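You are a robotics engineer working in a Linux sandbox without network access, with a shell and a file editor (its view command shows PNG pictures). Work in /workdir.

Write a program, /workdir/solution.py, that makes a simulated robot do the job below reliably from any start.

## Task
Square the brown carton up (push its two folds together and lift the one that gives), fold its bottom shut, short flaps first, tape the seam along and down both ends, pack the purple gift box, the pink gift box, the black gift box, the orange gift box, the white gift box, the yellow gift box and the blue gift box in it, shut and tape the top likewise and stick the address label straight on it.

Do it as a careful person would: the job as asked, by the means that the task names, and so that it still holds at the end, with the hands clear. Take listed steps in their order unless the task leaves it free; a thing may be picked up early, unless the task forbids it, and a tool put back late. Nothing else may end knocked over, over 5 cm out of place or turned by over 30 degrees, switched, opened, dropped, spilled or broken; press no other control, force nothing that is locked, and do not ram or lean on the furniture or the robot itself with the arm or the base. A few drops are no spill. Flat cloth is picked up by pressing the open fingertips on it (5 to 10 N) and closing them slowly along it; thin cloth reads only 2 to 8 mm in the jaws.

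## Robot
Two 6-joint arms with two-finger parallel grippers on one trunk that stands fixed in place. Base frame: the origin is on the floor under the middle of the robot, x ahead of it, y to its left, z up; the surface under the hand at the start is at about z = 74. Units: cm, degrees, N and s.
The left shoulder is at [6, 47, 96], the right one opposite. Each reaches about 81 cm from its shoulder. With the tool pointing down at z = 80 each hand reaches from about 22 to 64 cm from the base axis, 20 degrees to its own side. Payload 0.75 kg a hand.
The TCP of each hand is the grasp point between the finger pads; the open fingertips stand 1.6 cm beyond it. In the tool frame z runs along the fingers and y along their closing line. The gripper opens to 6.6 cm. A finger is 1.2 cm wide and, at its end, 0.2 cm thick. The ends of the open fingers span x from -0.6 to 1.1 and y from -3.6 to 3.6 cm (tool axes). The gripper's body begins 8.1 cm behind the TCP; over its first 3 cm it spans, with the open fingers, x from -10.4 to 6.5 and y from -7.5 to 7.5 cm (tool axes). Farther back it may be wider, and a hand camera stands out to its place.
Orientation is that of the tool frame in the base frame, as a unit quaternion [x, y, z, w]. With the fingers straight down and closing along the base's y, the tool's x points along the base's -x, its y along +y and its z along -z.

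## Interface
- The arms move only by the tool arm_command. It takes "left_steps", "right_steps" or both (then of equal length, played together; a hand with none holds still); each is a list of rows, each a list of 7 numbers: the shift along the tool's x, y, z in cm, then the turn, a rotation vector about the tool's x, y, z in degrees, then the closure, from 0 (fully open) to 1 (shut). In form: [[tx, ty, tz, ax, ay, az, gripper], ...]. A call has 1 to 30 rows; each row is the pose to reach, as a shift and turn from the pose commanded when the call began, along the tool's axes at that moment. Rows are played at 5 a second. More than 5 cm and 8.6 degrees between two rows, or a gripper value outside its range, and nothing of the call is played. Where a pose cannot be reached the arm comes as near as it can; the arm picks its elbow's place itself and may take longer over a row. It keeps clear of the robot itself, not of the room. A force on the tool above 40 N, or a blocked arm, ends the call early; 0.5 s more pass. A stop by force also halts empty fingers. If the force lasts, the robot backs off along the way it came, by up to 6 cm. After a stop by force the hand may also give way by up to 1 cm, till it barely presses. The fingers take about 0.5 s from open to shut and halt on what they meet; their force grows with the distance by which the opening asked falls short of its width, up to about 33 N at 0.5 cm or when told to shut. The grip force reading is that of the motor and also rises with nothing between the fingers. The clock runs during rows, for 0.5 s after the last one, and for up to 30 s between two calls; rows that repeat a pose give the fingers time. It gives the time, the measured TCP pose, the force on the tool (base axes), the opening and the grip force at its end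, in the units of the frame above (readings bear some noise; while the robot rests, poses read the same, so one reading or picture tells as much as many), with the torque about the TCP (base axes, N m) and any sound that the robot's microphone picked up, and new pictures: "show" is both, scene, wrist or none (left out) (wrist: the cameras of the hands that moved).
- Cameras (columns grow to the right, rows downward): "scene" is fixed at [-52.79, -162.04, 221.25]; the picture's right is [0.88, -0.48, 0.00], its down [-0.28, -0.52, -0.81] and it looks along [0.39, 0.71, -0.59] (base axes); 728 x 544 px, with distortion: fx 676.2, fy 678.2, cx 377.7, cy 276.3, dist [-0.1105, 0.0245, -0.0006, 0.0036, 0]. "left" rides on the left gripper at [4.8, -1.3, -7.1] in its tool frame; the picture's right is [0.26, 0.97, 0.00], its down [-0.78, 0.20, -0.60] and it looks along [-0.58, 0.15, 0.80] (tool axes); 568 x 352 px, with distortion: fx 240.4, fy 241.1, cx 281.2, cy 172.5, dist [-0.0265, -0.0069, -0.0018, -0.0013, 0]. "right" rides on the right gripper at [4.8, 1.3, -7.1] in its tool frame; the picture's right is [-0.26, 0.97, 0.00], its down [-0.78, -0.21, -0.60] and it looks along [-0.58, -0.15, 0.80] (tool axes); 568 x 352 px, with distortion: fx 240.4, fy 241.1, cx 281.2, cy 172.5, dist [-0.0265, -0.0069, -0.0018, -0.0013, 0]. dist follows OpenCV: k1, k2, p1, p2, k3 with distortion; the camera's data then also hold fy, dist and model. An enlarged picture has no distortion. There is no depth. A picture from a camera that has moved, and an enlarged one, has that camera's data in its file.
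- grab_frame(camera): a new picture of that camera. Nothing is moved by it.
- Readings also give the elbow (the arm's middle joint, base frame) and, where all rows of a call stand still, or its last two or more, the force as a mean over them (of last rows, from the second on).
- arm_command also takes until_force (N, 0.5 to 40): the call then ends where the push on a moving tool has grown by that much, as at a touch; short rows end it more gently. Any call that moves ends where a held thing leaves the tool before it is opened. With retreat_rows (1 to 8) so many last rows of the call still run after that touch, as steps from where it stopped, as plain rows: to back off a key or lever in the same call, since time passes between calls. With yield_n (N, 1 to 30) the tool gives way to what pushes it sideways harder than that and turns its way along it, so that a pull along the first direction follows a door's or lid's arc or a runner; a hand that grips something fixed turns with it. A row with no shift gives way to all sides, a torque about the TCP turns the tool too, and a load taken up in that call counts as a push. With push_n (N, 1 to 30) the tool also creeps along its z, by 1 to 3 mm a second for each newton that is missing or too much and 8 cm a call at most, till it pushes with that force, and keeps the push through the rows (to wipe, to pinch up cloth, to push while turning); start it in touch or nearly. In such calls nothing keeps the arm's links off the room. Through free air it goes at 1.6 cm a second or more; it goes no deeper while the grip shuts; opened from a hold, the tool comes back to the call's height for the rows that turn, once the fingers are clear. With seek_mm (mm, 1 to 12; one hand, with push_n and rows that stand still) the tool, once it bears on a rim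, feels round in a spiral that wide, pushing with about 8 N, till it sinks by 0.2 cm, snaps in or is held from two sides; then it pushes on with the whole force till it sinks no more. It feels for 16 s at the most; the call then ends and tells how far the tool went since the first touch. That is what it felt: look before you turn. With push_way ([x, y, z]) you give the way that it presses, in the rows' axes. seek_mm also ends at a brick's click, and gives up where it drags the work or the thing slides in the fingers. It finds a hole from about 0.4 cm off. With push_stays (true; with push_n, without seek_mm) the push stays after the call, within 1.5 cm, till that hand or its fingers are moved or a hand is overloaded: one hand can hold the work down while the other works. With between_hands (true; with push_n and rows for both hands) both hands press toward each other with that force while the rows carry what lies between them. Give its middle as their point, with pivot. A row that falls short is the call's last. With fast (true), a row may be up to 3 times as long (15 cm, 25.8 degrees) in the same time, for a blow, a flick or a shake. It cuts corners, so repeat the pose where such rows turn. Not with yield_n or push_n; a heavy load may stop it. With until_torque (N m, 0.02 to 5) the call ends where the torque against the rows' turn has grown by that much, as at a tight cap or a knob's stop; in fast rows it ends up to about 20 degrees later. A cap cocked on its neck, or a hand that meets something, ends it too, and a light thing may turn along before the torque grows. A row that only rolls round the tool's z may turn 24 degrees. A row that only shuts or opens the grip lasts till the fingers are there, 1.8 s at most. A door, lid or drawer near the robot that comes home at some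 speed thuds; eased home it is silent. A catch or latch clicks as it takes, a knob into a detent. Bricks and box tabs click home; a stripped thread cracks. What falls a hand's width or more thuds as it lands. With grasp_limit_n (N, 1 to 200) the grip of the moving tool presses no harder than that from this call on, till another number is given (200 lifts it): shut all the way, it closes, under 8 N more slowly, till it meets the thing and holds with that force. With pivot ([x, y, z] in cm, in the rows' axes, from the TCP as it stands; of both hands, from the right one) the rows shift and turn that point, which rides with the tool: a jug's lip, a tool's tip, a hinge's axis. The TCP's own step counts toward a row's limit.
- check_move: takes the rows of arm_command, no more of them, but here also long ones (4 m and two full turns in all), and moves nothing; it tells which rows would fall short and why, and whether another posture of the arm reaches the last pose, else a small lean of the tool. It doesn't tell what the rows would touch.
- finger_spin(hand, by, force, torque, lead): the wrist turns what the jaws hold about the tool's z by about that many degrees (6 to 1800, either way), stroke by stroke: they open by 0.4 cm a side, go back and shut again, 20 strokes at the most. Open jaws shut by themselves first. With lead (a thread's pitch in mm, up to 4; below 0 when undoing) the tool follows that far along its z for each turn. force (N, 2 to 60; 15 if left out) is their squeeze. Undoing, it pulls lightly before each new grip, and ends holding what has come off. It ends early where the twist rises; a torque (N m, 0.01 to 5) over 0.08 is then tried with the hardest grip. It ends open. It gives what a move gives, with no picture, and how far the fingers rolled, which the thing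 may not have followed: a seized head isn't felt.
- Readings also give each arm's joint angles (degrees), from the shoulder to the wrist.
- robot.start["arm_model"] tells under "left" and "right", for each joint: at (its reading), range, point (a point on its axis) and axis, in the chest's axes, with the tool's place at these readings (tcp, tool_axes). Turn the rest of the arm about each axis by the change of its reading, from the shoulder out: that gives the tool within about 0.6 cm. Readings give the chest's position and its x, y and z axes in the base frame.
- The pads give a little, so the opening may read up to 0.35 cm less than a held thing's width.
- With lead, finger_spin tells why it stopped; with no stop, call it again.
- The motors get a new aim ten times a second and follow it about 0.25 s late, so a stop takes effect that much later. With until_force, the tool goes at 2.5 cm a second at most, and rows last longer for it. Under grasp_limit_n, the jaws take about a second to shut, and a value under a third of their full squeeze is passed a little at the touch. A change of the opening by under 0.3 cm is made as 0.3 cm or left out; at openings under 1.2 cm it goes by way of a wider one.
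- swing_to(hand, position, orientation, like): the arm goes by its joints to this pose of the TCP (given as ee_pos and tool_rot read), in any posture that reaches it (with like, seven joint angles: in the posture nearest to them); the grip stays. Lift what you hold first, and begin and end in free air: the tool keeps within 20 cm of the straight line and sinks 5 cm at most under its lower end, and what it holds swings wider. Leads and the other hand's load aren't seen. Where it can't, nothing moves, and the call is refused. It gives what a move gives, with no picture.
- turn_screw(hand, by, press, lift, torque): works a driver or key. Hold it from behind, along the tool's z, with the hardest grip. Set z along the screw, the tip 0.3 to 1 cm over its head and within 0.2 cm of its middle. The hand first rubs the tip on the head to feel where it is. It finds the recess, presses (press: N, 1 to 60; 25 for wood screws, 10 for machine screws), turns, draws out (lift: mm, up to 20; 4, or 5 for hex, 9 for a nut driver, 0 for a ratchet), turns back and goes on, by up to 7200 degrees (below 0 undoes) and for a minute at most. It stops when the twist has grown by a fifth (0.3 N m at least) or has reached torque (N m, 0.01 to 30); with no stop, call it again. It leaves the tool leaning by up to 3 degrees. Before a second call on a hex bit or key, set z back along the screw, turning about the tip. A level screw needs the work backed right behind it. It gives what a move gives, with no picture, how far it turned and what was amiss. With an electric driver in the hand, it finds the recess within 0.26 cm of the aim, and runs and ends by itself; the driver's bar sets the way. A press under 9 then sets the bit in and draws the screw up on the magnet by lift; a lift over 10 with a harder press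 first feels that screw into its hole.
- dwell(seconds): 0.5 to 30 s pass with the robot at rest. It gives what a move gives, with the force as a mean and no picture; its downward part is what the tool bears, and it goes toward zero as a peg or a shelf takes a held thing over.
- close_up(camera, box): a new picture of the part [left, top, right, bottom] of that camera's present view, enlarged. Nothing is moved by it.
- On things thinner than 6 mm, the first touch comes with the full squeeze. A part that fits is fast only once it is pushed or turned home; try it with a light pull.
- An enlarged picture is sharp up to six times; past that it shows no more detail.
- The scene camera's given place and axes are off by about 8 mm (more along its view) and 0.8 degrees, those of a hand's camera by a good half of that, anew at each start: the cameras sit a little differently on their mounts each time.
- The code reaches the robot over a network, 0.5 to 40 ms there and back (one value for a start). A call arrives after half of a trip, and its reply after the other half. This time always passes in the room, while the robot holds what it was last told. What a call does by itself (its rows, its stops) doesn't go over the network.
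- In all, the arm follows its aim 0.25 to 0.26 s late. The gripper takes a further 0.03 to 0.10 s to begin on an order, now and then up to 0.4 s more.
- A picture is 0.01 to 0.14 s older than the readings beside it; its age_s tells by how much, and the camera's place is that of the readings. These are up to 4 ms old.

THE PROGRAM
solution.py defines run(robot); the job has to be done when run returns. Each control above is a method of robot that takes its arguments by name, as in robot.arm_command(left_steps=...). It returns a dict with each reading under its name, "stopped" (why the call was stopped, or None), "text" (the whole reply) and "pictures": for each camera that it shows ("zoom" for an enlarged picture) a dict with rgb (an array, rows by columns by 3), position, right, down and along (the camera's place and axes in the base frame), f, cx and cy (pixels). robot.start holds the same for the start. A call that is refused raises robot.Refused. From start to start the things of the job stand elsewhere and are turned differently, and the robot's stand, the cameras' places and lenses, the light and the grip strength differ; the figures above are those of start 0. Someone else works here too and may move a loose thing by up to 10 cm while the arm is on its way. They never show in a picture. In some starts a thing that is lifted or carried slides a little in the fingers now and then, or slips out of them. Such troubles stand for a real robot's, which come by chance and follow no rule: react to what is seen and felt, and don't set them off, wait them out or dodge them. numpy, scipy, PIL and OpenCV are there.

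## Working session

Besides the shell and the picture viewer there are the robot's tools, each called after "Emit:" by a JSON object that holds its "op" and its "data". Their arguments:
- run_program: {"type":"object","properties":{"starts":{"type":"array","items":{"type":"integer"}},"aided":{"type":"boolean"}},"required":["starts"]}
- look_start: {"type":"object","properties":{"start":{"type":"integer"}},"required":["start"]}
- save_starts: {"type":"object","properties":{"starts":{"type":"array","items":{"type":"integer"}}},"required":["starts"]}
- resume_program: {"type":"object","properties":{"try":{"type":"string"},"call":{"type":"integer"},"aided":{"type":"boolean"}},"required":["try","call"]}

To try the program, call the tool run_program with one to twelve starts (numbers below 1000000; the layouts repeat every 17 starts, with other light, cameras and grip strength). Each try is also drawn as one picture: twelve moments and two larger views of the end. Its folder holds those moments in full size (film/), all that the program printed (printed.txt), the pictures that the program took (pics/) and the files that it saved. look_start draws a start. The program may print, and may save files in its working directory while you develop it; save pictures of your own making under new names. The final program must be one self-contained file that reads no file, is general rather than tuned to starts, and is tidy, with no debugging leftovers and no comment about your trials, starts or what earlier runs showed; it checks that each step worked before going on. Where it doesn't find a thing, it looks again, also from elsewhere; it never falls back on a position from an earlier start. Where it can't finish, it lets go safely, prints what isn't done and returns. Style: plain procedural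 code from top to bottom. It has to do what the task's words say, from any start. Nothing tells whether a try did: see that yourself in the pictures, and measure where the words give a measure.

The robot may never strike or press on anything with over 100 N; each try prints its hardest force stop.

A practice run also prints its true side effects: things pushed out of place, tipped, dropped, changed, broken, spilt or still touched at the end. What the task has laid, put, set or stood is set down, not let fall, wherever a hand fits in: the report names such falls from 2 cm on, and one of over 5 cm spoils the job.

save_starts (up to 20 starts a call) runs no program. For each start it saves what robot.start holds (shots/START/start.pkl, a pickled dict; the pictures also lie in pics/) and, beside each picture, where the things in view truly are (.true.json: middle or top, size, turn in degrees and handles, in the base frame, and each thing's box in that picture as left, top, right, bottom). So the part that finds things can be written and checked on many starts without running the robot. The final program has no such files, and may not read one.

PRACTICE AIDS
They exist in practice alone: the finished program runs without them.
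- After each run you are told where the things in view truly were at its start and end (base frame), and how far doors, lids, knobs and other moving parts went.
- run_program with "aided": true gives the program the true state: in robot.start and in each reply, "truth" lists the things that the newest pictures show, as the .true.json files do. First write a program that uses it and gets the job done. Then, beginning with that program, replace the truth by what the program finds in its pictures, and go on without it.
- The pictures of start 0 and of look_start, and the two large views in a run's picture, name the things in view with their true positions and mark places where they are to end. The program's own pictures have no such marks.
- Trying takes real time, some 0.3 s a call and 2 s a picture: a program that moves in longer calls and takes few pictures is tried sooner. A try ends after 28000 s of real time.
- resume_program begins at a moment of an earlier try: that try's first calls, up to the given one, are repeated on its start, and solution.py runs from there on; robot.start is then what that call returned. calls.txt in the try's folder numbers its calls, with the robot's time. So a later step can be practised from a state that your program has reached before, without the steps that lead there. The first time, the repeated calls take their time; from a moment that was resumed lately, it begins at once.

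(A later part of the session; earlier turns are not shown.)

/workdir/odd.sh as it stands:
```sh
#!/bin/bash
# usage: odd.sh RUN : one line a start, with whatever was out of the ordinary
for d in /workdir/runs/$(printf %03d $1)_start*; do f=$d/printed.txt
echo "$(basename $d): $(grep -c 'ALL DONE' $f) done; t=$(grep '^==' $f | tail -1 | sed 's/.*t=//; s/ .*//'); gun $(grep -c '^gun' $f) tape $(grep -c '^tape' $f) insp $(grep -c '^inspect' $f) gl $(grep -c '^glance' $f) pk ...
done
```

```bash
cd /workdir && cp final_v163.py solution.py && ./odd.sh 164 2>&1 | head -80; echo ----; cat runs/164_start433/printed.txt | tail -80
```

```text
164_start421: 1 done; t=940; gun 10 tape 2 insp 10 gl 16 pk 7 | lies [ 0.1 -0.1 -0.4 -0.6] 0.7  
164_start426: 1 done; t=1082; gun 16 tape 3 insp 11 gl 20 pk 7 | lies [ 0.1 -0.3 0.7 -7.1] 0.42  stopped: out of reach;stopped: out of reach;
164_start430: 1 done; t=959; gun 10 tape 2 insp 12 gl 16 pk 7 | lies [ 0.1 0.3 -1.1 -0.4] 0.97  
164_start431: 1 done; t=1002; gun 11 tape 2 insp 10 gl 16 pk 7 | lies [ 0.1 -0.2 -0.1 0.3] 0.77   in row 5 (left hand): the held thing left the tool;LOST black;
164_start432: 1 done; t=1169; gun 25 tape 4 insp 13 gl 20 pk 7 | lies [ 0.2 0. -1.8 -1.1] 0.82  
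164_start433: 0 done; t=778; gun 7 tape 1 insp 8 gl 14 pk 7 |  TROUBLE 484 the right hand cannot get there ['whole', 'tape_shut', 'tape_seam', 'tape_left_end', 'set_out', 'choose'];
164_start434: 1 done; t=940; gun 10 tape 2 insp 10 gl 16 pk 7 | lies [ 0.6 -0.3 -1.2 -1.8] 0.7  
164_start435: 1 done; t=1005; gun 10 tape 2 insp 10 gl 16 pk 7 | lies [-0.1 -0.1 0.5 -0.2] 0.9  stopped: out of reach;
164_start436: 1 done; t=977; gun 12 tape 2 insp 10 gl 16 pk 7 | lies [ 0.1 0.3 -0.1 -1.3] 0.66   in row 6 (left hand): the force on the tool passed its limit at 51 N ;
164_start437: 1 done; t=921; gun 10 tape 2 insp 10 gl 16 pk 7 | lies [ 0.2 -0.1 0.8 -0.4] 0.88  
164_start438: 1 done; t=954; gun 10 tape 2 insp 10 gl 16 pk 7 | lies [ 0.1 -0.2 -1.7 -0.3] 0.64  
164_start439: 1 done; t=962; gun 10 tape 2 insp 11 gl 16 pk 7 | lies [-0. 0. -0.6 0.1] 0.88  
----
CHECKPOINT 42
== 0 lay_ready t=136 CHECKPOINT 75
stopped: stopped in row 8 (left hand): the force on the tool changed by as much as was asked; the commanded pose now lies on the row's line, as far along as the tool got
stopped: stopped in row 14 (right hand): the force on the tool changed by as much as was asked; the commanded pose now lies on the row's line, as far along as the tool got
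inspect [ 45.    3.4 -87.4  -2.7  -2.4  -0.3   1.9  -0.9] [np.float64(0.64), np.float64(0.55), np.float64(0.57), np.float64(0.32)]
== 1 square t=195 CHECKPOINT 110
inspect [ 36.2  -2.4 -50.    1.2   1.2  -1.2   2.7  -2. ] [np.float64(0.66), np.float64(0.15)]
== 2 stand_up t=224 CHECKPOINT 127
inspect [ 36.2  -2.3 -50.7   2.1  -0.9  -0.8  99.5 100.9] [np.float64(0.64)]
== 3 crease_short_flaps t=256 CHECKPOINT 141
glance [ 36.4  -2.  -51.6   2.6  88.   89.7  98.7 100.8] 0.67
== 4 fold_long_flaps t=281 CHECKPOINT 154
gun [141.9   0.8   1.2   0.1  -0.3] 0.7 0.8
gun [141.8   0.8   1.2  -0.1   0.8] 0.6 0.68
   press -9.6 -4.9 [-2.2  0.1 -0. ] 2.26
   press -9.2 -4.9 [-2.3  0.  -0.1] 2.29
   press -9.2 -3.0 [-2.  -0.1 -0. ] 2.29
   press -8.7 -3.0 [-2.3 -0.1 -0.1] 2.33
   press -8.7 -1.2 [-2.3 -0.1 -0.2] 2.33
gun [141.8   0.8   1.2   0.    0.1] 2.5 0.5
glance [ 36.2  -2.  -51.6   1.5  90.6  89.5  99.7 100.4] 0.75
glance [ 36.2  -1.9 -51.5   2.1  91.6  87.4  99.5 100.3] 0.68
glance [ 36.2  -2.1 -51.8   2.7  92.3  93.   99.2 100.2] 0.63
   slope (-6, -6) 0.9717342977757205
gun [142.2   1.2   1.3  -0.    0.3] 0.2 0.7
   press 13.0 -0.7 [0.9 0.4 0.2] 2.18
   press 12.3 -0.7 [1.6 0.7 0.4] 2.18
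   press 12.3 -0.7 [1.6 0.8 0.5] 2.18
   press 12.3 -2.9 [1.6 1.  0.8] 2.18
   press 12.3 -4.6 [1.6 1.  0.7] 2.18
   press 12.3 -5.9 [1.5 1.  0.6] 2.18
gun [143.6   0.7   1.   -0.1  -0.2] 0.2 0.68
inspect [ 36.7  -2.2 -51.9   2.5  89.6  88.1  99.6 100.8] [np.float64(0.57)]
tape {'left': True, 'corner': True, 'right': True, 'top': np.True_}
== 5 tape_shut t=400 CHECKPOINT 241
inspect [ 41.4  -3.5 -90.7  -1.8  -2.8   0.1   1.1   0.7] [np.float64(0.66), np.float64(0.1)]
== 6 tip_over t=423 CHECKPOINT 255
inspect [ 36.9  -3.4 -49.9  -2.4   1.2  -0.1   0.5  -1.5] [np.float64(0.67), np.float64(0.18)]
== 7 stand_up t=450 CHECKPOINT 271
inspect [ 36.9  -3.6 -49.7  -2.1 -47.5 -44.   -0.2   0.5] [np.float64(0.72)]
glance [ 37.6  -2.8 -48.6  -1.9 -46.7 -43.1  -0.3   0.2] 0.69
packed purple 0.91
glance [ 37.5  -2.9 -48.4  -2.2 -47.3 -44.9   0.4   0. ] 0.64
packed pink 0.81
glance [ 36.1  -3.1 -44.6  -2.4 -47.3 -43.9   0.7  -0.5] 0.75
packed black 0.64
glance [ 35.9  -2.9 -44.7  -2.3 -47.2 -44.4   1.7  -1.5] 0.75
packed orange 0.83
glance [ 36.3  -2.7 -45.2  -2.4 -47.1 -44.2   0.9  -1.9] 0.62
packed white 1.0
glance [ 35.8  -3.1 -44.4  -2.3 -47.  -44.1   0.7  -0.4] 0.65
packed yellow 0.89
glance [ 35.7  -3.1 -44.5  -2.6 -46.9 -44.3  -0.1  -0.7] 0.69
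packed blue 0.87
inspect [ 35.8  -3.1 -44.3  -2.5 -46.6 -42.4   0.3  -0.6] [np.float64(0.65)]
== 8 pack_all t=693 CHECKPOINT 438
glance [ 35.5  -2.9 -44.8  -2.4 -46.9 -44.2  99.2 103.7] 0.7
glance [ 35.5  -2.9 -44.7  -2.6  61.5  89.4  97.5 103.6] 0.75
glance [ 35.4  -2.8 -44.9  -2.1  89.4  89.4  98.4 104. ] 0.77
== 9 fold_top_flaps t=778 CHECKPOINT 473
gun [145.8   0.9   1.1   0.2  -0. ] 0.5 0.87
TROUBLE 484 the right hand cannot get there ['whole', 'tape_shut', 'tape_seam', 'tape_left_end', 'set_out', 'choose']
CHECKPOINT 484
gun [145.8   0.8   1.2   0.2   0. ] 0.4 0.85
                                                                                                                                                                                                                                                                                                                                                                                                                                                                                                                                                                                                                                                                                                                                                                                                                                                                                                                                                                                                                                                                                                                                                                                                                                                                                                                                                                                                                                                                                                                                                                                                                                                                                                                                                                                                                                                                                              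                                                                                                                                                                                                                                                                                                                                                                                                                                                                                                                                                                                                                                                                                                      
```

```bash
cd /workdir && ls runs/164_start433 runs/164_start433/film; ls runs/164_start433/pics | tail -30; cat src/main.py
```

```text
runs/164_start433:
S000.pkl
S000.png
S003.pkl
S003.png
calls.txt
ck110.pkl
ck127.pkl
ck141.pkl
ck154.pkl
ck241.pkl
ck255.pkl
ck271.pkl
ck42.pkl
ck438.pkl
ck473.pkl
ck484.pkl
ck75.pkl
film
film.png
l008.pkl
l008.png
l010.pkl
l010.png
l012.pkl
l012.png
l014.pkl
l014.png
l016.pkl
l016.png
l018.pkl
l018.png
l020.pkl
l020.png
l022.pkl
l022.png
l044.pkl
l044.png
l051.pkl
l051.png
l055.pkl
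l055.png
l057.pkl
l057.png
l063.pkl
l063.png
l072.pkl
l072.png
l107.pkl
l107.png
l124.pkl
l124.png
l138.pkl
l138.png
l165.pkl
l165.png
l173.pkl
l173.png
l182.pkl
l182.png
l184.pkl
l184.png
l190.pkl
l190.png
l201.pkl
l201.png
l210.pkl
l210.png
l222.pkl
l222.png
l233.pkl
l233.png
l239.pkl
l239.png
l252.pkl
l252.png
l268.pkl
l268.png
l280.pkl
l280.png
l288.pkl
l288.png
l292.pkl
l292.png
l297.pkl
l297.png
l304.pkl
l304.png
l311.pkl
l311.png
l315.pkl
l315.png
l318.pkl
l318.png
l325.pkl
l325.png
l332.pkl
l332.png
l336.pkl
l336.png
l339.pkl
l339.png
l346.pkl
l346.png
l352.pkl
l352.png
l356.pkl
l356.png
l359.pkl
l359.png
l366.pkl
l366.png
l435.pkl
l435.png
l483.pkl
l483.png
l489.pkl
l489.png
log.pkl
pics
printed.txt
r025.pkl
r025.png
r027.pkl
r027.png
r029.pkl
r029.png
r031.pkl
r031.png
r033.pkl
r033.png
r035.pkl
r035.png
r037.pkl
r037.png
r039.pkl
r039.png
r046.pkl
r046.png
r074.pkl
r074.png
r109.pkl
r109.png
r126.pkl
r126.png
r140.pkl
r140.png
r153.pkl
r153.png
r158.pkl
r158.png
r230.pkl
r230.png
r236.pkl
r236.png
r241.pkl
r241.png
r254.pkl
r254.png
r270.pkl
r270.png
r282.pkl
r282.png
r372.pkl
r372.png
r376.pkl
r376.png
r380.pkl
r380.png
r387.pkl
r387.png
r393.pkl
r393.png
r397.pkl
r397.png
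r401.pkl
r401.png
r408.pkl
r408.png
r415.pkl
r415.png
r419.pkl
r419.png
r425.pkl
r425.png
r432.pkl
r432.png
r437.pkl
r437.png
r450.pkl
r450.png
r468.pkl
r468.png
r472.pkl
r472.png
r476.pkl
r476.png
r498.pkl
r498.png
s485.pkl
s485.png
solution.py
z004.pkl
z004.png
z005.pkl
z005.png
z006.pkl
z006.png
z047.pkl
z047.png
z075.pkl
z075.png
z110.pkl
z110.png
z127.pkl
z127.png
z141.pkl
z141.png
z154.pkl
z154.png
z159.pkl
z159.png
z166.pkl
z166.png
z174.pkl
z174.png
z183.pkl
z183.png
z185.pkl
z185.png
z191.pkl
z191.png
z202.pkl
z202.png
z211.pkl
z211.png
z223.pkl
z223.png
z231.pkl
z231.png
z237.pkl
z237.png
z255.pkl
z255.png
z271.pkl
z271.png
z283.pkl
z283.png
z305.pkl
z305.png
z326.pkl
z326.png
z347.pkl
z347.png
z367.pkl
z367.png
z388.pkl
z388.png
z409.pkl
z409.png
z433.pkl
z433.png
z438.pkl
z438.png
z451.pkl
z451.png
z469.pkl
z469.png
z473.pkl
z473.png
z477.pkl
z477.png
z484.pkl
z484.png
z490.pkl
z490.png
z499.pkl
z499.png

runs/164_start433/film:
00_0s.png
01_24s.png
02_97s.png
03_122s.png
04_154s.png
05_212s.png
06_285s.png
07_357s.png
08_442s.png
09_549s.png
10_715s.png
11_819s.png
493_right.json
493_right.png
494_zoom.json
494_zoom.png
512_right.json
512_right.png
513_zoom.json
513_zoom.png
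516_right.json
516_right.png
517_zoom.json
517_zoom.png
520_right.json
520_right.png
521_zoom.json
521_zoom.png
528_left.json
528_left.png
529_zoom.json
529_zoom.png
530_scene.json
530_scene.png
534_left.json
534_left.png
535_zoom.json
535_zoom.png
545_right.json
545_right.png
546_zoom.json
546_zoom.png


# ---------------------------------------------------------------- the job

STEPS = (("find the things", survey), ("make room for the carton", lay_ready), ("square the carton up", square),
         ("stand it up", stand_up), ("fold its short bottom flaps", crease_short_flaps), ("fold its long bottom flaps", fold_long_flaps),
         ("tape its bottom", tape_shut), ("turn it over", tip_over), ("stand it on its bottom", stand_up),
         ("pack the gift boxes", pack_all), ("shut its top", fold_top_flaps), ("tape its top", tape_shut),
         ("stick the label on", stick_label))


def put_down(hand):
    """Sets down what the hand still holds, and opens it."""
    if hand == "right" and "gun" not in PLACES and "home" in GUN:
        return put_gun_back()
    if STATE[hand]["gift"]:
        name, K = STATE[hand]["gift"]
        PLACES[name] = vec(*at(hand)[:2, 3], 0)
        spot_ = free_spots(hand, name, [])[0]
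        set_gift(hand, name, K, flat_pose(*spot_[:2], bearing_of(spot_ - SHOULDER[hand])), ways_down)
    let_go(hand, min(STATE[hand]["grip"], 0.5), 6.0 * (at(hand)[2, 3] < TABLE + 22))


def clear_away():
    """Leaves both hands empty and away from the work."""
    for hand in HANDS:
        for action in (put_down, lambda hand: stand_aside(hand, workplace()[None] * (1, 1, 0) + TABLE * UP)):
            try:
                action(hand)
            except Exception as trouble:
                print("While clearing the %s hand: %s" % (hand, trouble))


def run(robot):
    begin(robot)
    mount_cameras()
    furnish()
    for done, (_, step) in enumerate(STEPS):
        try:
            step()
        except Exception as trouble:
            print("Stopped: %s. Not done: %s." % (trouble, "; ".join(words for words, _ in STEPS[done:])))
            break
    clear_away()
```

```bash
cd /workdir && cat src/tape.py
```

```text
# ---------------------------------------------------------------- taping

GRIP, NOSE, GUN_WEIGHT = vec(-7.5, -1.72, 0.0), vec(15.3, 0.0, -2.9), 4.5
HANGING = vec(0.8, 1.2, 0.0, 0.0)
# Pressing on the top or on the right end, the arm gives way toward the far side, so it aims beside the seam.
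BESIDE = -0.9


def gun_in_tool(droop, x=0.25, z=1.4, roll=0.0, pitch=0.0):
    """The tape gun in the tool's frame: at a droop of 90 degrees it hangs along the fingers."""
    return pose((x, 0, z), rot_y(droop + 180) @ from_rotvec((roll, 0, pitch))) @ pose(-GRIP)


def gun_grip(raised, K):
    """The tool's pose on the tape gun at its home, raised about its nose."""
    return gun_pose(*GUN["home"]) @ pose(NOSE, rot_y(raised)) @ pose(-NOSE) @ inv(K)


def holds_gun():
    return 1.6 < opening("right") < 3.4


def carry_gun(numbers):
    K = gun_in_tool(*numbers)
    balls = np.array([(x, -1.72, 0, 2.2) for x in (-14, -11, -4)] + [(*ROLLER, 2.8), (10.5, -3.5, 0, 2.8)]
                     + [(*(ROLL + 3 * heading(60 * k)), 3.0) for k in range(6)])
    GUN["seat"] = numbers
    STATE["right"].update(held=np.column_stack([apply(K, balls[:, :3]), balls[:, 3]]), load=(apply(K, (2, 0, 0)), 0.6 * GUN_WEIGHT * UP))


def held_gun():
    """Tells if the tape gun is in the right hand, and notes how it sits there where the cameras show that clearly."""
    if not holds_gun():
        return False
    STATE["right"]["held"] = np.zeros((0, 4))
    T, best = at("right"), (0.42, GUN["seat"])
    views = [look("left"), zoom(apply(T @ gun_in_tool(*GUN["seat"]), ROLL), 22)]
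    for change in (0, -8, 8, -17, 17):
        numbers, errors, share = fit_edges(views, lambda x: gun_solids(T @ gun_in_tool(*x)), (GUN["seat"][0] + change, *HANGING),
                                           (8, 0.3, 0.3, 1, 1), (16, 10, 6, 4, 3, 2), others=blocks_but(["gun"]))
        print("gun", numbers.round(1), round(errors[0], 1), round(share, 2)) if change == 0 or (errors[0] < 1.0 and share - abs(change) / 100 > best[0]) else None
        if errors[0] < 1.0:
            best = max(best, (share - abs(change) / 100, numbers), key=lambda item: item[0])
    carry_gun(best[1])
    return True


def lifting_way(slope, droop):
    """The way down to the tape gun's handle, up with it, and over to where it will hang straight down at this droop."""
    G = gun_pose(*PLACES["gun"])
    T = G @ inv(gun_in_tool(slope if G[2, 2] > 0 else 180 - slope))
    high, hanging = T[:3, 3] + 22.8 * UP + G[:3, 0] * (8, 8, 0), tool_axes(np.cross(G[:3, 1], UP), G[:3, 1] * (1, 1, 0))
    return from_above(T, 8) + [pose(high, T[:3, :3]), pose(high, hanging @ gun_in_tool(droop)[:3, :3].T)]


def gun_at_home():
    place = PLACES["gun"]
    return len(place) == 3 and np.hypot(*(place - GUN["home"])[:2]) < 3.5 and abs(wrap(place[2] - GUN["home"][2])) < 20


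def let_gun_swing(droop):
    """Eases the grip, so that the tape gun swings down to this droop; if it falls short, again with the hand turned on
    by as much as the fingers' friction holds it back. Tells if it is still held."""
    for attempt in range(2):
        fingers("right", 1.0, 8, grasp_limit_n=10)
        fingers("right", 1.0, 6, grasp_limit_n=200)
        if not held_gun():
            return False
        turned = [goal("right") @ pose((0, 0, 0), rot_y(-more)) for more in (13, 9)]
        further = [T for T in turned if posture("right", T, joints("right"))[1] > 0]
        if attempt or GUN["seat"][0] > droop - 0.5 or not further or not move(right=further[0]):
            return True
        carry_gun(vec(droop + 2, *HANGING))


def dragging_ways(G):
    """The hand comes down on the handle or the roller of the lying tape gun, and draws that toward the gun's home."""
    holds = [(point, side * G[:3, 1]) for point in (GRIP, HANDLE - 3 * X) for side in (1, -1)]
    holds += [(ROLLER, heading(bearing)) for bearing in range(0, 360, 30)]
    outward, ways = unit((G[:3, 3] - SHOULDER["right"]) * (1, 1, 0)), []
    for slope, (point, across) in [(slope, hold) for slope in (0, 18, 35, -20, 50) for hold in holds]:
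        T = pose(apply(G, point) + 0.6 * UP, tool_axes(lean(outward, slope), across))
        back = vec(*(GUN["home"][:2] - T[:2, 3]), 0)
        drawn = shifted(T, 0.3 * UP + unit(back) * min(np.linalg.norm(back), 20))
        ways.append(from_above(T, 8) + [drawn, shifted(drawn, 8 * UP)])
    return ways


def drag_gun():
    """Draws the tape gun along the table from a place where it cannot be lifted."""
    merit, _, way, q = rate("right", dragging_ways(gun_pose(*PLACES["gun"])), ["gun"], reach=8, gap=0.8)
    if merit < -1.0:
        raise Trouble("the tape gun is out of reach")
    travel("right", q)
    move(right=way[1], cm=1.5)
    fingers("right", 1.0, 5, grasp_limit_n=200)
    move(right=way[2], cm=1.0)
    note("gun", PLACES["gun"] + np.pad((at("right") - way[1])[:2, 3], (0, len(PLACES["gun"]) - 2)))
    let_go("right", 0.0, 8.0)
    find_again("right", "gun", [], fallen=True)


def lift_gun(droop):
    """Takes the tape gun by its handle, and lets it swing round in the fingers to this droop. Tells if it hangs there."""
    fingers("right", 0.2)
    slopes, at_home = (20, 10, 0, 35, -15, 50, -35), gun_at_home()
    merit, number, way, q = rate("right", [lifting_way(slope, droop) for slope in slopes], ["gun"], reach=25, gap=0.8)
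    if merit < -1.0:
        drag_gun()
        return False
    travel("right", q)
    if len(PLACES["gun"]) == 3 and not still_there("right", "gun", [look("right"), zoom(vec(*PLACES["gun"][:2], TABLE), 20)]):
        GUN["home"] = PLACES["gun"] if at_home and len(PLACES["gun"]) == 3 else GUN["home"]
        return False
    way = lifting_way(slopes[number], droop)
    move(right=[shifted(way[1], 3 * UP), way[1]], cm=1.5)
    fingers("right", 1.0, 5, grasp_limit_n=200)
    STATE["right"]["halted"], GUN["seat"] = way[1], vec(droop + 4, *HANGING)
    del ROOM["gun"], PLACES["gun"]
    if holds_gun() and move(right=way[2:], cm=2.0) and let_gun_swing(droop):
        return True
    put_gun_back()
    return False


def put_gun_back():
    """Stands the tape gun on its nose and lays it down, letting it swing back in the fingers. If it is lost, it is looked for."""
    if held_gun():
        seat, lying = GUN["seat"], lambda slope: vec(slope, *GUN["seat"][1:3], 0, 0)
        ways = [[gun_grip(raised * t, gun_in_tool(*(t * seat + (1 - t) * lying(slope)))) for t in np.linspace(1, 0, 8)]
                for raised in (70, 60) for slope in (20, 5, 35)]
        STATE["right"]["held"] = np.zeros((0, 4))
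        way, q = choose("right", [[shifted(way[0], 5 * UP)] + way for way in ways], gap=0.8)
        carry_gun(seat)
        travel("right", q)
        if holds_gun() and move(right=way[1], cm=1.5):
            STATE["right"]["load"] = None
            move(right=way[2:], cm=1.5)
    kept = holds_gun()
    let_go("right", 0.0, 8.0 * (at("right")[2, 3] < TABLE + 22))
    note("gun", GUN["home"] if kept else vec(*STATE["right"]["halted"][:2, 3], 0))
    find_again("right", "gun", [look("right"), zoom(vec(*PLACES["gun"][:2], TABLE), 22)], fallen=not kept)


def rolling_over_ways(G, fall):
    """The open hand comes down on the handle of the tape gun that stands on its roll, and rolls it over in this direction."""
    foot, ways = vec(*(apply(G, ROLL) + 2.5 * fall)[:2], TABLE), []
    for angle, x, slope, flip in [(a, x, s, f) for a in (70, 55, 42) for x in (1, 3.5, -3) for s in (0, 20, -20, 40, -40) for f in (1, -1)]:
        along = turn(G[:3, 2], slope) @ tool_axes(G[:3, 2], -UP)[:, 1]
        T = put((0.25, 0, 0.4), apply(G, HANDLE + x * X), tool_axes(along, flip * G[:3, 2]))
        way = [pose(foot + 0.3 * t * UP, turn(np.cross(UP, fall), t * angle)) @ pose(-foot) @ T for t in np.linspace(0, 1, 5)]
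        ways.append([T @ pose((0, 0, -8))] + way + [way[-1] @ pose((0, 0, -7))])
    return ways


def lay_gun_over():
    """Lays the tape gun over where it stands on its roll: onto its side plate, unless there is only room on the other side."""
    G, options = gun_pose(*PLACES["gun"]), []
    fingers("right", 0.0)
    for side in (1, -1):
        fall = -side * unit(G[:3, 2] * (1, 1, 0))
        landing = np.array([(*(apply(G, point) + 8.3 * fall)[:2], TABLE + 3, radius)
                            for point, radius in ((ROLL, 5.0), (HANDLE, 3.0), (ROLLER, 2.0))])
        merit, _, way, q = rate("right", rolling_over_ways(G, fall), ["gun"], reach=8, gap=0.5)
        options.append((min(merit, 0.3) + min(ruler(blocks_but(("gun", "table")))(landing).min(), 0) / 8 + 0.1 * side, way, q))
    merit, way, q = max(options, key=lambda option: option[0])
    if merit < -2:
        raise Trouble("the tape gun is out of reach")
    travel("right", q)
    move(right=way[1], cm=1.5)
    fingers("right", 1.0, 5, grasp_limit_n=200)
    move(right=way[2:-1], cm=1.0, degrees=4)
    fingers("right", 0.0)
    move(right=goal("right") @ pose((0, 0, -7)), cm=0.7)
    find_again("right", "gun", [], fallen=True)


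def bring_gun_home():
    """Sees to it that the tape gun lies on its side plate, where it belongs."""
    for attempt in range(8):
        if gun_at_home() or attempt > 4 and len(PLACES["gun"]) == 3:
            return
        if abs(gun_pose(*PLACES["gun"])[2, 2]) < 0.6:
            lay_gun_over()
        elif lift_gun(86):
            put_gun_back()
    raise Trouble("could not lay the tape gun back in its place")


def take_gun():
    for attempt in range(5):
        bring_gun_home()
        if lift_gun(139):
            return
    raise Trouble("could not pick up the tape gun")


def rolling(x, z, slope, y=0.0):
    """The tool's pose that has the roller's axis at this place of the carton, z counted from its top, with the handle ahead."""
    axes = rot_z(-angle_of("shear")) @ np.column_stack([rot_y(-slope) @ -X, rot_y(-slope) @ UP, Y])
    return carton_now() @ put(ROLLER, (x, y + GUN["aside"], TOP + z), axes) @ inv(gun_in_tool(*GUN["seat"]))


def roll(*places):
    move(right=[rolling(*place) for place in places], cm=0.7, degrees=4)


def backing_ways():
    """The open left hand stands against the left end wall."""
    ways = []
    for slope, flip in [(slope, flip) for slope in (35, 25, 45, 15) for flip in (1, -1)]:
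        T = carton_now() @ put(TIP, (-HALF[0] - 0.4, 0, TOP - 3), rot_z(-angle_of("shear")) @ tool_axes(lean(X, slope), flip * Y))
        ways.append([shifted(T, 6 * UP - 2.5 * inward("lefthand")), shifted(T, -1.5 * inward("lefthand")), T])
    return ways


def roller_lag():
    return carton_now()[:3, :3].T @ lag("right", apply(gun_in_tool(*GUN["seat"]), ROLLER))


def sits_well():
    """Looks how the tape gun sits in the fingers now, and tells if it can be worked so."""
    return held_gun() and 124 < GUN["seat"][0] < 160


def bear_on_end(x, z, slope, push, snug):
    """Takes the roller to this place at an end wall, and on inward till the arm lags by `push`. Gives the x that it ends at.
    A level tape gun tips as it pries the jaws wider than `snug`, which the hand makes up for."""
    end = np.sign(x)
    while True:
        tipped = 11 * np.clip(opening("right") - snug, 0, 0.35) * np.cos(np.radians(slope))
        roll((x, z + tipped - np.clip(roller_lag()[2], -0.3, 0.8), slope, BESIDE * (end > 0)))
        short = push - end * roller_lag()[0]
        print("   press", round(x, 1), round(z, 1), roller_lag().round(1), opening("right"))
        if short < 0.15 or opening("right") > snug + 0.24 or abs(x) < (10.5 if end > 0 else 7.0):
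            return x
        x -= end * min(short + 0.15, 0.7)


def tape_left_end(push):
    stroke = [rolling(-16, -4.8, 88), rolling(-9.3, -4.8, 88), rolling(-9, 0, 78), rolling(12, 0, 78)]
    set_out("right", [[rolling(x, z, 88)] + stroke for x, z in ((-17.5, -1), (-17, -3), (-16, -4.5))], (*SHELL, "left"))
    if not sits_well():
        return False
    roll((-16, -4.8, 88), (-14, -4.8, 88))
    x, snug = -9.6, opening("right")
    for z in (-4.9, -3.0, -1.2):
        x = bear_on_end(x, z, 88, push, snug)
    roll((x, -0.2, 88), (-12.5, 0.3, 86), (-13, 1.5, 86), (-12.5, 3, 82))
    return sits_well()


def tape_top(first, last):
    """Sets the roller on the seam and runs it along in short runs. Tells if it was felt to bear on the top all the way."""
    landing, depth = np.clip(first, -9.5, 9.5), -0.6
    roll((landing, 3, 78), (landing, depth, 78, BESIDE))
    for x in (first, *np.arange(first + 3, last, 5), last):
        if roller_lag()[2] < 0.5 or abs(roller_lag()[0]) > 2.5:
            move(right=shifted(goal("right"), 5 * UP))
            return False
        depth = np.clip(depth + roller_lag()[2] - 1.7, -1.8, 0.4)
        roll((x - roller_lag()[0], depth, 78, BESIDE))
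    return True


def tape_holds():
    """Eases both hands off the flaps and looks whether the tape keeps them down; if not, they rise together,
    and the left hand presses them down again."""
    holding = goal("left")
    move(shifted(at("left"), 2.5 * UP), shifted(goal("right"), 4 * UP))
    glance(look("left"), near=(58, 90), far=(58, 90))
    angles = angle_of("near"), angle_of("far")
    holds = min(angles) > 76 or max(angles) > 85
    expect(near=90, far=90)
    if not holds:
        move(left=holding, cm=1.0)
    return holds


def stroke_down(slopes, start, push, snug):
    """Runs the roller down the right end wall from this height. Tells if it bore on the wall all the way, and not on the top edge."""
    x = 13.0
    roll((15, start, slopes[0], BESIDE))
    for z, share in ((start, 0), (start, 0), (-2.9, 0.33), (-4.6, 0.67), (-5.9, 1)):
        x = bear_on_end(x, z, slopes[0] + share * (slopes[1] - slopes[0]), push, snug)
        if z > -3 and (roller_lag()[0] < 0.7 or roller_lag()[2] > 1.25):
            roll((15, 1.0, slopes[0], BESIDE))
            return False
    move(right=shifted(goal("right"), 5 * inward("lefthand")), cm=0.7)
    return True


def tape_right_end(height, push):
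    """Runs the tape down the right end, with the tape gun as level as can be, while the left hand backs the carton."""
    backing, snug = set_out("left", backing_ways(), SHELL), opening("right")
    move(left=backing[1:], cm=1.0)
    slopes = ((-6, -6), (-5, 0), (-2, 4), (2, 8), (8, 13), (15, 19), (24, 26))
    strokes = [[(18, height + 4, first), (16, height, first), (11, height - 0.5, first), (11, -6.4, last), (16, -6.4, last)]
               for first, last in slopes]
    merit, number, _, q = rate("right", [[rolling(*place, BESIDE) for place in stroke] for stroke in strokes], SHELL, reach=6, gap=1.0)
    if merit < -0.3:
        raise Trouble("the right end of the carton is out of reach")
    travel("right", q)
    print("   slope", slopes[number], merit)
    if sits_well():
        roll((16.5, height, slopes[number][0], BESIDE))
        for lower in (0, 0.7, 1.5):
            if stroke_down(slopes[number], height - lower, push, snug):
                break
    move(backing[1::-1], [rolling(20, -4, 35), rolling(25, -3, 70)], cm=1.0, degrees=5)


def tape_seam(height, push):
    """Runs the tape up the left end, along the seam and down the right end. The left hand lets go once the tape holds the flaps."""
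    for attempt in range(4):
        take_gun()
        if tape_left_end(push + 0.8):
            glance(look("left"))
            if tape_top(-11.3, -9) and (attempt == 3 or tape_holds()):
                break
        put_gun_back()
    else:
        raise Trouble("could not set the tape on the seam")
    move(left=shifted(goal("left"), 3 * UP - 12 * inward("far") - 3 * inward("lefthand")))
    STATE["left"]["busy"] = False
    if tape_top(-9, 11.5):
        roll((12, 4, 78))
        CARTON["taped"] = True
        glance(look("left"))
        tape_right_end(height, push)
    put_gun_back()
    bring_gun_home()


def tape_tints(view, spots):
    """By how much the seam is more orange at each of these spots than such board beside it as is lit alike."""
    def orange_and_red(spot_, across):
        points = apply(carton_now(), [spot_ + side * y * Y for y in across for side in (-1, 1)])
        return tints_at(view, points)[0] @ np.array([(1, -0.5, 0), (2 / 3, -1 / 3, 1)]).T

    def excess(orange, red):
        return orange - np.median(board[np.argsort(np.abs(board[:, 1] - red))[:6 + len(spots) // 3], 0])

    board = np.vstack([orange_and_red(spot_, (4.8, 5.4, 6.0, 6.6)) for spot_ in spots])
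    seams = [orange_and_red(spot_, (0.7, 1.1, 1.5)) for spot_ in spots]
    return np.array([excess(*np.median(seam, 0)) if len(seam) > 2 and len(board) > len(spots) else 0.0 for seam in seams])


def end_shows_tape(view, end, length=5.0):
    """Tells if this view faces the left (-1) or right (1) end wall, and shows the tape running so far down it without a gap."""
    edge = vec(end * (HALF[0] + BOARD), 0, TOP)
    if end * unit(apply(inv(carton_now()), view["eye"][:3, 3]) - edge)[0] < 0.42:
        return False
    depths = np.linspace(0.8, 5.0, 43)
    tints = tape_tints(view, [edge - depth * UP for depth in depths])
    return (tints > np.maximum(0.42 * grey_closing(tints, 13), 0.1))[depths <= length].all()


def untaped():
    """Looks at the seam, and gives those of its parts where no tape is seen."""
    views, spots = inspect(), [vec(x, 0, TOP + 0.1) for x in np.arange(-11, 11.1, 2)]
    checks = dict(left=lambda: any(end_shows_tape(view, -1) for view in views),
                  corner=lambda: any(end_shows_tape(view, 1, 1.5) for view in views),
                  right=lambda: any(end_shows_tape(view, 1) for view in views),
                  top=lambda: np.max([tape_tints(view, spots) for view in views], 0).min() > 0.12)
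    for part, hand, x, bearing, tilt in (("left", "left", -12, 0, 50), ("left", "left", -12, 25, 60), ("right", "right", 12, -80, 55),
                                         ("right", "right", 12, -60, 45), ("top", "left", 0, 70, 35), ("top", "right", 0, 50, 40)):
        if not checks[part]():
            views.append(peek(hand, apply(carton_now(), (x, 0, 3)), bearing, tilt, distance=27))
    print("tape", {part: check() for part, check in checks.items()})
    return [part for part, check in checks.items() if not check()]


def tape_shut():
    """Tapes the seam that the left hand holds shut; and again, a little aside and harder, where any of the tape is missing."""
    bare = []
    for aside, push in ((0.0, 1.6), (0.8, 1.8), (-0.6, 1.8), (1.5, 2.0), (-1.3, 2.1), (0.0, 2.1)):
        GUN["aside"], height = aside, -2.0 if bare and "corner" not in bare else -0.7
        if bare and set(bare) <= {"corner", "right"}:
            take_gun()
            tape_right_end(height, push)
            put_gun_back()
            bring_gun_home()
        else:
            if bare:
                fold_long_flaps()
            tape_seam(height, push)
        bare = untaped()
        if not bare:
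            return
    raise Trouble("the tape would not stick all along")
```

```bash
cd /workdir && cat src/motion.py; cat src/base.py
```

```text
# ---------------------------------------------------------------- arms

FRICTION = vec(0.12, 0.35, 0.37, 0.12, 0.16, 0.23)
SAG_GAIN = vec(0.0, 0.155, 0.08, 0.8, 0.4, 1.0)
SAG_BIAS = vec(0.0, 0.15, 0.0, 0.0, 0.0, 0.0)
GIVE = vec(1.0, 0.3, 0.45, 3.0, 1.5, 3.0)
TIP = vec(0.25, 0.0, 1.6)
STATE = {}


class Trouble(Exception):
    """A step cannot be done or did not work."""


def joint_lines(hand, q):
    """The six joint axes, a point on each, and the tool pose."""
    elbow, wrist, T = arm_frames(hand, q)
    s = SIDE[hand]
    waist = rot_z(-s * q[0])
    fore = waist @ rot_y(q[1] + q[2])
    axes = np.array([-s * UP, waist[:, 1], waist[:, 1], -s * fore[:, 2],
                     (fore @ rot_z(-s * q[3]))[:, 1], -s * T[:3, 2]])
    return axes, np.array([SHOULDER[hand], SHOULDER[hand], elbow, wrist, wrist, wrist]), T


def torques(axes, points, place, force):
    return (np.cross((place - points) / 100, force) * axes).sum(1)


def lead(hand, q, slack, press):
    """By how much the joints' aim must lead them, against weight, friction and what the tool presses on."""
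    axes, points, T = joint_lines(hand, q)
    weight = np.zeros(6)
    for kg, centre, joints in ((0.8, 0.3 * points[1] + 0.7 * points[2], 2), (0.75, 0.4 * points[2] + 0.6 * points[3], 3),
                               (0.9, apply(T, (-1, 0, -13)), 6)):
        weight[:joints] += torques(axes, points, centre, -9.81 * kg * UP)[:joints]
    sag = SAG_BIAS + SAG_GAIN * weight
    friction = FRICTION + vec(0, 0.53 * abs(sag[1]), 0, 0, 0, 0)
    loads = [load for load in (STATE[hand]["load"], press) if load is not None]
    return friction * slack - sag + GIVE * sum(torques(axes, points, apply(T, p), f) for p, f in loads)


def motor_angles(hand):
    return np.delete(STATE["reply"][hand + "_joint angles"], 2)


def joints(hand):
    return motor_angles(hand) + STATE[hand]["offsets"]


def at(hand):
    return arm_frames(hand, joints(hand))[2]


def motor_pose(hand, q):
    """The pose that the robot has to be given for these joint angles."""
    return shifted(arm_frames(hand, q - STATE[hand]["offsets"])[2], SHOULDER_PLAN * (1, SIDE[hand], 1) - SHOULDER[hand])


def opening(hand):
    return STATE["reply"][hand + "_grip_width"]


def goal(hand):
    return STATE[hand]["goal"]


def shifted(T, shift):
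    return pose(T[:3, 3] + shift, T[:3, :3])


def lag(hand, point=TIP):
    return apply(at(hand), point) - apply(goal(hand), point)


def put(point, place, axes):
    """The tool pose with these axes that brings this point of the tool to that place."""
    return pose(np.asarray(place, float) - axes @ np.asarray(point, float), axes)


def lean(direction, degrees):
    return -UP * np.cos(np.radians(degrees)) + unit(direction) * np.sin(np.radians(degrees))


def posture(hand, T, near):
    """The joint angles for this pose that lie nearest to `near`, and their margin to the limits."""
    postures = arm_postures(hand, T)
    if not postures:
        return near, -99.0
    return min(postures, key=lambda p: np.abs(p[0] - near).sum())


def call(name, **arguments):
    reply = getattr(STATE["robot"], name)(**arguments)
    if "left_ee_pos" in reply:
        STATE["reply"] = reply
    return reply


def begin(robot):
    STATE.update(robot=robot, reply=robot.start, edge=30.0)
    for hand in HANDS:
        STATE[hand] = dict(offsets=np.zeros(6), grip=0.0, busy=False, load=None, gift=None, held=np.zeros((0, 4)), slack=np.zeros(6))
        STATE[hand].update(q=joints(hand), goal=at(hand), aim=at(hand))


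def swing(hand, q):
    """Goes straight by the joints to these angles; it also puts the known aim in step with the robot's."""
    arm = STATE[hand]
    slack = np.clip((q - joints(hand)) / 0.5, -1, 1)
    aimed = q + lead(hand, q, slack, None)
    aim = motor_pose(hand, aimed)
    reply = call("swing_to", hand=hand, position=aim[:3, 3].tolist(), like=np.insert(aimed - arm["offsets"], 2, 0.0).tolist(),
                 orientation=Rotation.from_matrix(aim[:3, :3]).as_quat().tolist())
    arm.update(goal=arm_frames(hand, q)[2], q=q, slack=slack, aim=aim)
    return not reply["stopped"]


def halt(stopped):
    """A stop changes the robot's aim for both hands: the stopped ones stay where they are, and the other takes up its goal again."""
    STATE["stop"] = STATE["reply"]["stopped"] or "out of reach"
    print("stopped:", STATE["stop"])
    for hand in HANDS:
        STATE[hand]["halted"] = at(hand)
        swing(hand, joints(hand) if hand in stopped else STATE[hand]["q"])
    return False


def steps_needed(starts, ends, cm, degrees):
    steps = [inv(A) @ B for A, B in zip(starts, ends)]
    longest = max(max(np.linalg.norm(s[:3, 3]) / cm, np.linalg.norm(rotvec(s[:3, :3])) / degrees) for s in steps)
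    return max(1, int(np.ceil(longest - 1e-6)))


def within_reach(hand, T):
    """This pose, drawn up to 4 cm toward the shoulder if the arm is too short for it."""
    wrist = apply(T, -HAND_LENGTH * UP) - SHOULDER[hand]
    return shifted(T, -unit(wrist) * np.clip(np.linalg.norm(wrist) - (UPPER_ARM + FOREARM - 0.6), 0, 4))


def next_row(hand, last, T, press):
    T = within_reach(hand, T)
    q, margin = posture(hand, T, last["q"])
    if margin < -3:
        raise Trouble("the %s hand cannot reach %s" % (hand, T[:3, 3].round()))
    slack = np.clip(last["slack"] + (q - last["q"]) / 0.15, -1, 1)
    return dict(goal=T, q=q, slack=slack, aim=motor_pose(hand, q + lead(hand, q, slack, press)))


def plan_rows(ways, cm, degrees, press):
    """Cuts the hands' ways into short rows that are played together."""
    rows = [{hand: STATE[hand] for hand in ways}]
    for k in range(max(len(way) for way in ways.values())):
        starts = {hand: rows[-1][hand]["goal"] for hand in ways}
        ends = {hand: way[min(k, len(way) - 1)] for hand, way in ways.items()}
        count = steps_needed(starts.values(), ends.values(), cm, degrees)
        for i in range(count):
            last, row = rows[-1], {}
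            for hand in ways:
                pressing = press[hand][k] if isinstance(press.get(hand), list) else press.get(hand)
                row[hand] = next_row(hand, last[hand], blend(starts[hand], ends[hand], (i + 1) / count), pressing)
            parts = steps_needed([last[hand]["aim"] for hand in ways], [row[hand]["aim"] for hand in ways], 4.8, 8.3)
            rows += [{hand: dict(row[hand], aim=blend(last[hand]["aim"], row[hand]["aim"], (j + 1) / parts)) for hand in ways}
                     for j in range(parts)]
    return rows[1:]


def move(left=None, right=None, cm=3.0, degrees=6.5, press=None, hold=0, **options):
    """Takes the hands through poses in straight lines. `press` gives, by hand, a point of the tool and its force."""
    ways = {hand: way if isinstance(way, list) else [way] for hand, way in zip(HANDS, (left, right)) if way is not None}
    rows = plan_rows(ways, cm, degrees, press or {})
    rows += rows[-1:] * hold
    for first in range(0, len(rows), 30):
        part, steps = rows[first:first + 30], {}
        for hand in ways:
            relative = [inv(STATE[hand]["aim"]) @ row[hand]["aim"] for row in part]
            steps[hand + "_steps"] = [[*T[:3, 3].tolist(), *rotvec(T[:3, :3]).tolist(), STATE[hand]["grip"]] for T in relative]
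        reply = call("arm_command", **steps, **options)
        for hand in ways:
            STATE[hand].update(part[-1][hand])
        if reply["stopped"] or "out of reach" in reply["text"]:
            return halt(ways)
    return True


def land(hand, T):
    """Lowers the hand slowly to this pose, or till it touches."""
    move(**{hand: T}, cm=0.25, until_force=15)


def fingers(hand, closure, rows=3, **options):
    STATE[hand]["grip"] = closure
    call("arm_command", **{hand + "_steps": [[0, 0, 0, 0, 0, 0, closure]] * rows}, **options)


def follow(hand, way):
    """For each posture that the way can begin in: the joint angles all along it, and their least margin to the limits."""
    for q, margin in arm_postures(hand, way[0]):
        postures = [q]
        for A, B in zip(way, way[1:]):
            count = steps_needed([A], [B], 3.0, 6.0) if margin > -5 else 0
            for i in range(count):
                q, room = posture(hand, blend(A, B, (i + 1) / count), postures[-1])
                margin = min(margin, room, 40 - np.abs(q - postures[-1]).max())
                postures.append(q)
        yield postures, margin
import numpy as np
import cv2
from scipy.ndimage import grey_closing
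from scipy.optimize import linear_sum_assignment
from scipy.spatial.transform import Rotation

HANDS = ("left", "right")
X, Y, UP = np.eye(3)
TABLE = 74.0
UPPER_ARM, FOREARM, HAND_LENGTH, ELBOW_OFFSET = 30.6, 30.0, 20.0, 11.27
JOINT_LOW = np.array([-175.0, -104.0, 2.0, -175.0, -105.0, -175.0])
JOINT_HIGH = np.array([175.0, 70.0, 178.0, 175.0, 126.0, 175.0])
SIDE = {"left": 1.0, "right": -1.0}
SHOULDER_PLAN = np.array([6.0, 47.0, 96.0])
SHOULDER = {hand: SHOULDER_PLAN * (1, SIDE[hand], 1) for hand in HANDS}


def vec(*values):
    return np.array(values, float)


def unit(v):
    v = np.asarray(v, float)
    return v / np.linalg.norm(v)


def turn(axis, degrees):
    return Rotation.from_rotvec(unit(axis) * np.radians(degrees)).as_matrix()


def pose(position, axes=None):
    T = np.eye(4)
    T[:3, 3] = position
    if axes is not None:
        T[:3, :3] = axes
    return T


def inv(T):
    return pose(-T[:3, :3].T @ T[:3, 3], T[:3, :3].T)


def apply(T, points):
    return np.asarray(points, float) @ T[:3, :3].T + T[:3, 3]


def rotvec(R):
    return np.degrees(Rotation.from_matrix(R).as_rotvec())


def from_rotvec(v):
    return Rotation.from_rotvec(np.radians(v)).as_matrix()


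def tool_axes(along, closing):
    """Tool frame with the fingers along `along`, closing as near to `closing` as can be."""
    z = unit(along)
    y = unit(np.asarray(closing, float) - z * np.dot(closing, z))
    return np.column_stack([np.cross(y, z), y, z])


def heading(degrees):
    return vec(np.cos(np.radians(degrees)), np.sin(np.radians(degrees)), 0.0)


def bearing_of(direction):
    return np.degrees(np.arctan2(direction[1], direction[0]))


def wrap(degrees, period=360.0):
    return (degrees + period / 2) % period - period / 2


def blend(A, B, t):
    return pose(A[:3, 3] + t * (B[:3, 3] - A[:3, 3]),
                A[:3, :3] @ from_rotvec(t * rotvec(A[:3, :3].T @ B[:3, :3])))


def rot_x(d):
    c, s = np.cos(np.radians(d)), np.sin(np.radians(d))
    return np.array([[1, 0, 0], [0, c, -s], [0, s, c]])


def rot_y(d):
    c, s = np.cos(np.radians(d)), np.sin(np.radians(d))
    return np.array([[c, 0, s], [0, 1, 0], [-s, 0, c]])


def rot_z(d):
    c, s = np.cos(np.radians(d)), np.sin(np.radians(d))
    return np.array([[c, -s, 0], [s, c, 0], [0, 0, 1]])


def arm_frames(hand, q):
    """Elbow, wrist and tool pose for the six joint angles."""
    s = SIDE[hand]
    waist = rot_z(-s * q[0])
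    elbow = SHOULDER[hand] + waist @ rot_y(q[1] + ELBOW_OFFSET) @ UP * UPPER_ARM
    fore = waist @ rot_y(q[1] + q[2])
    wrist = elbow + fore @ UP * FOREARM
    axes = fore @ rot_z(-s * q[3]) @ rot_y(q[4]) @ rot_z(-s * q[5])
    return elbow, wrist, pose(wrist + axes[:, 2] * HAND_LENGTH, axes)


def arm_postures(hand, T):
    """Both wrist postures (elbow up) that give this tool pose, each with its margin to the joint limits."""
    s = SIDE[hand]
    w = T[:3, 3] - T[:3, 2] * HAND_LENGTH - SHOULDER[hand]
    reach = np.linalg.norm(w)
    cosine = (reach ** 2 - UPPER_ARM ** 2 - FOREARM ** 2) / (2 * UPPER_ARM * FOREARM)
    if abs(cosine) > 1:
        return []
    bend = np.arccos(cosine)
    upper = np.degrees(np.arctan2(np.hypot(w[0], w[1]), w[2])
                       - np.arctan2(FOREARM * np.sin(bend), UPPER_ARM + FOREARM * cosine))
    q = [-s * np.degrees(np.arctan2(w[1], w[0])), upper - ELBOW_OFFSET, np.degrees(bend) + ELBOW_OFFSET]
    M = (rot_z(-s * q[0]) @ rot_y(q[1] + q[2])).T @ T[:3, :3]
    pitch = np.degrees(np.arccos(np.clip(M[2, 2], -1, 1)))
    first, last = np.degrees(np.arctan2(M[1, 2], M[0, 2])), np.degrees(np.arctan2(M[2, 1], -M[2, 0]))
    out = []
    for a, b, c in ((first, pitch, last), (wrap(first + 180), -pitch, wrap(last + 180))):
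        full = np.array(q + [-s * a, b, -s * c])
        margin = min((full - JOINT_LOW).min(), (JOINT_HIGH - full).min(), np.degrees(bend) - 10)
        out.append((full, margin))
    return out
```

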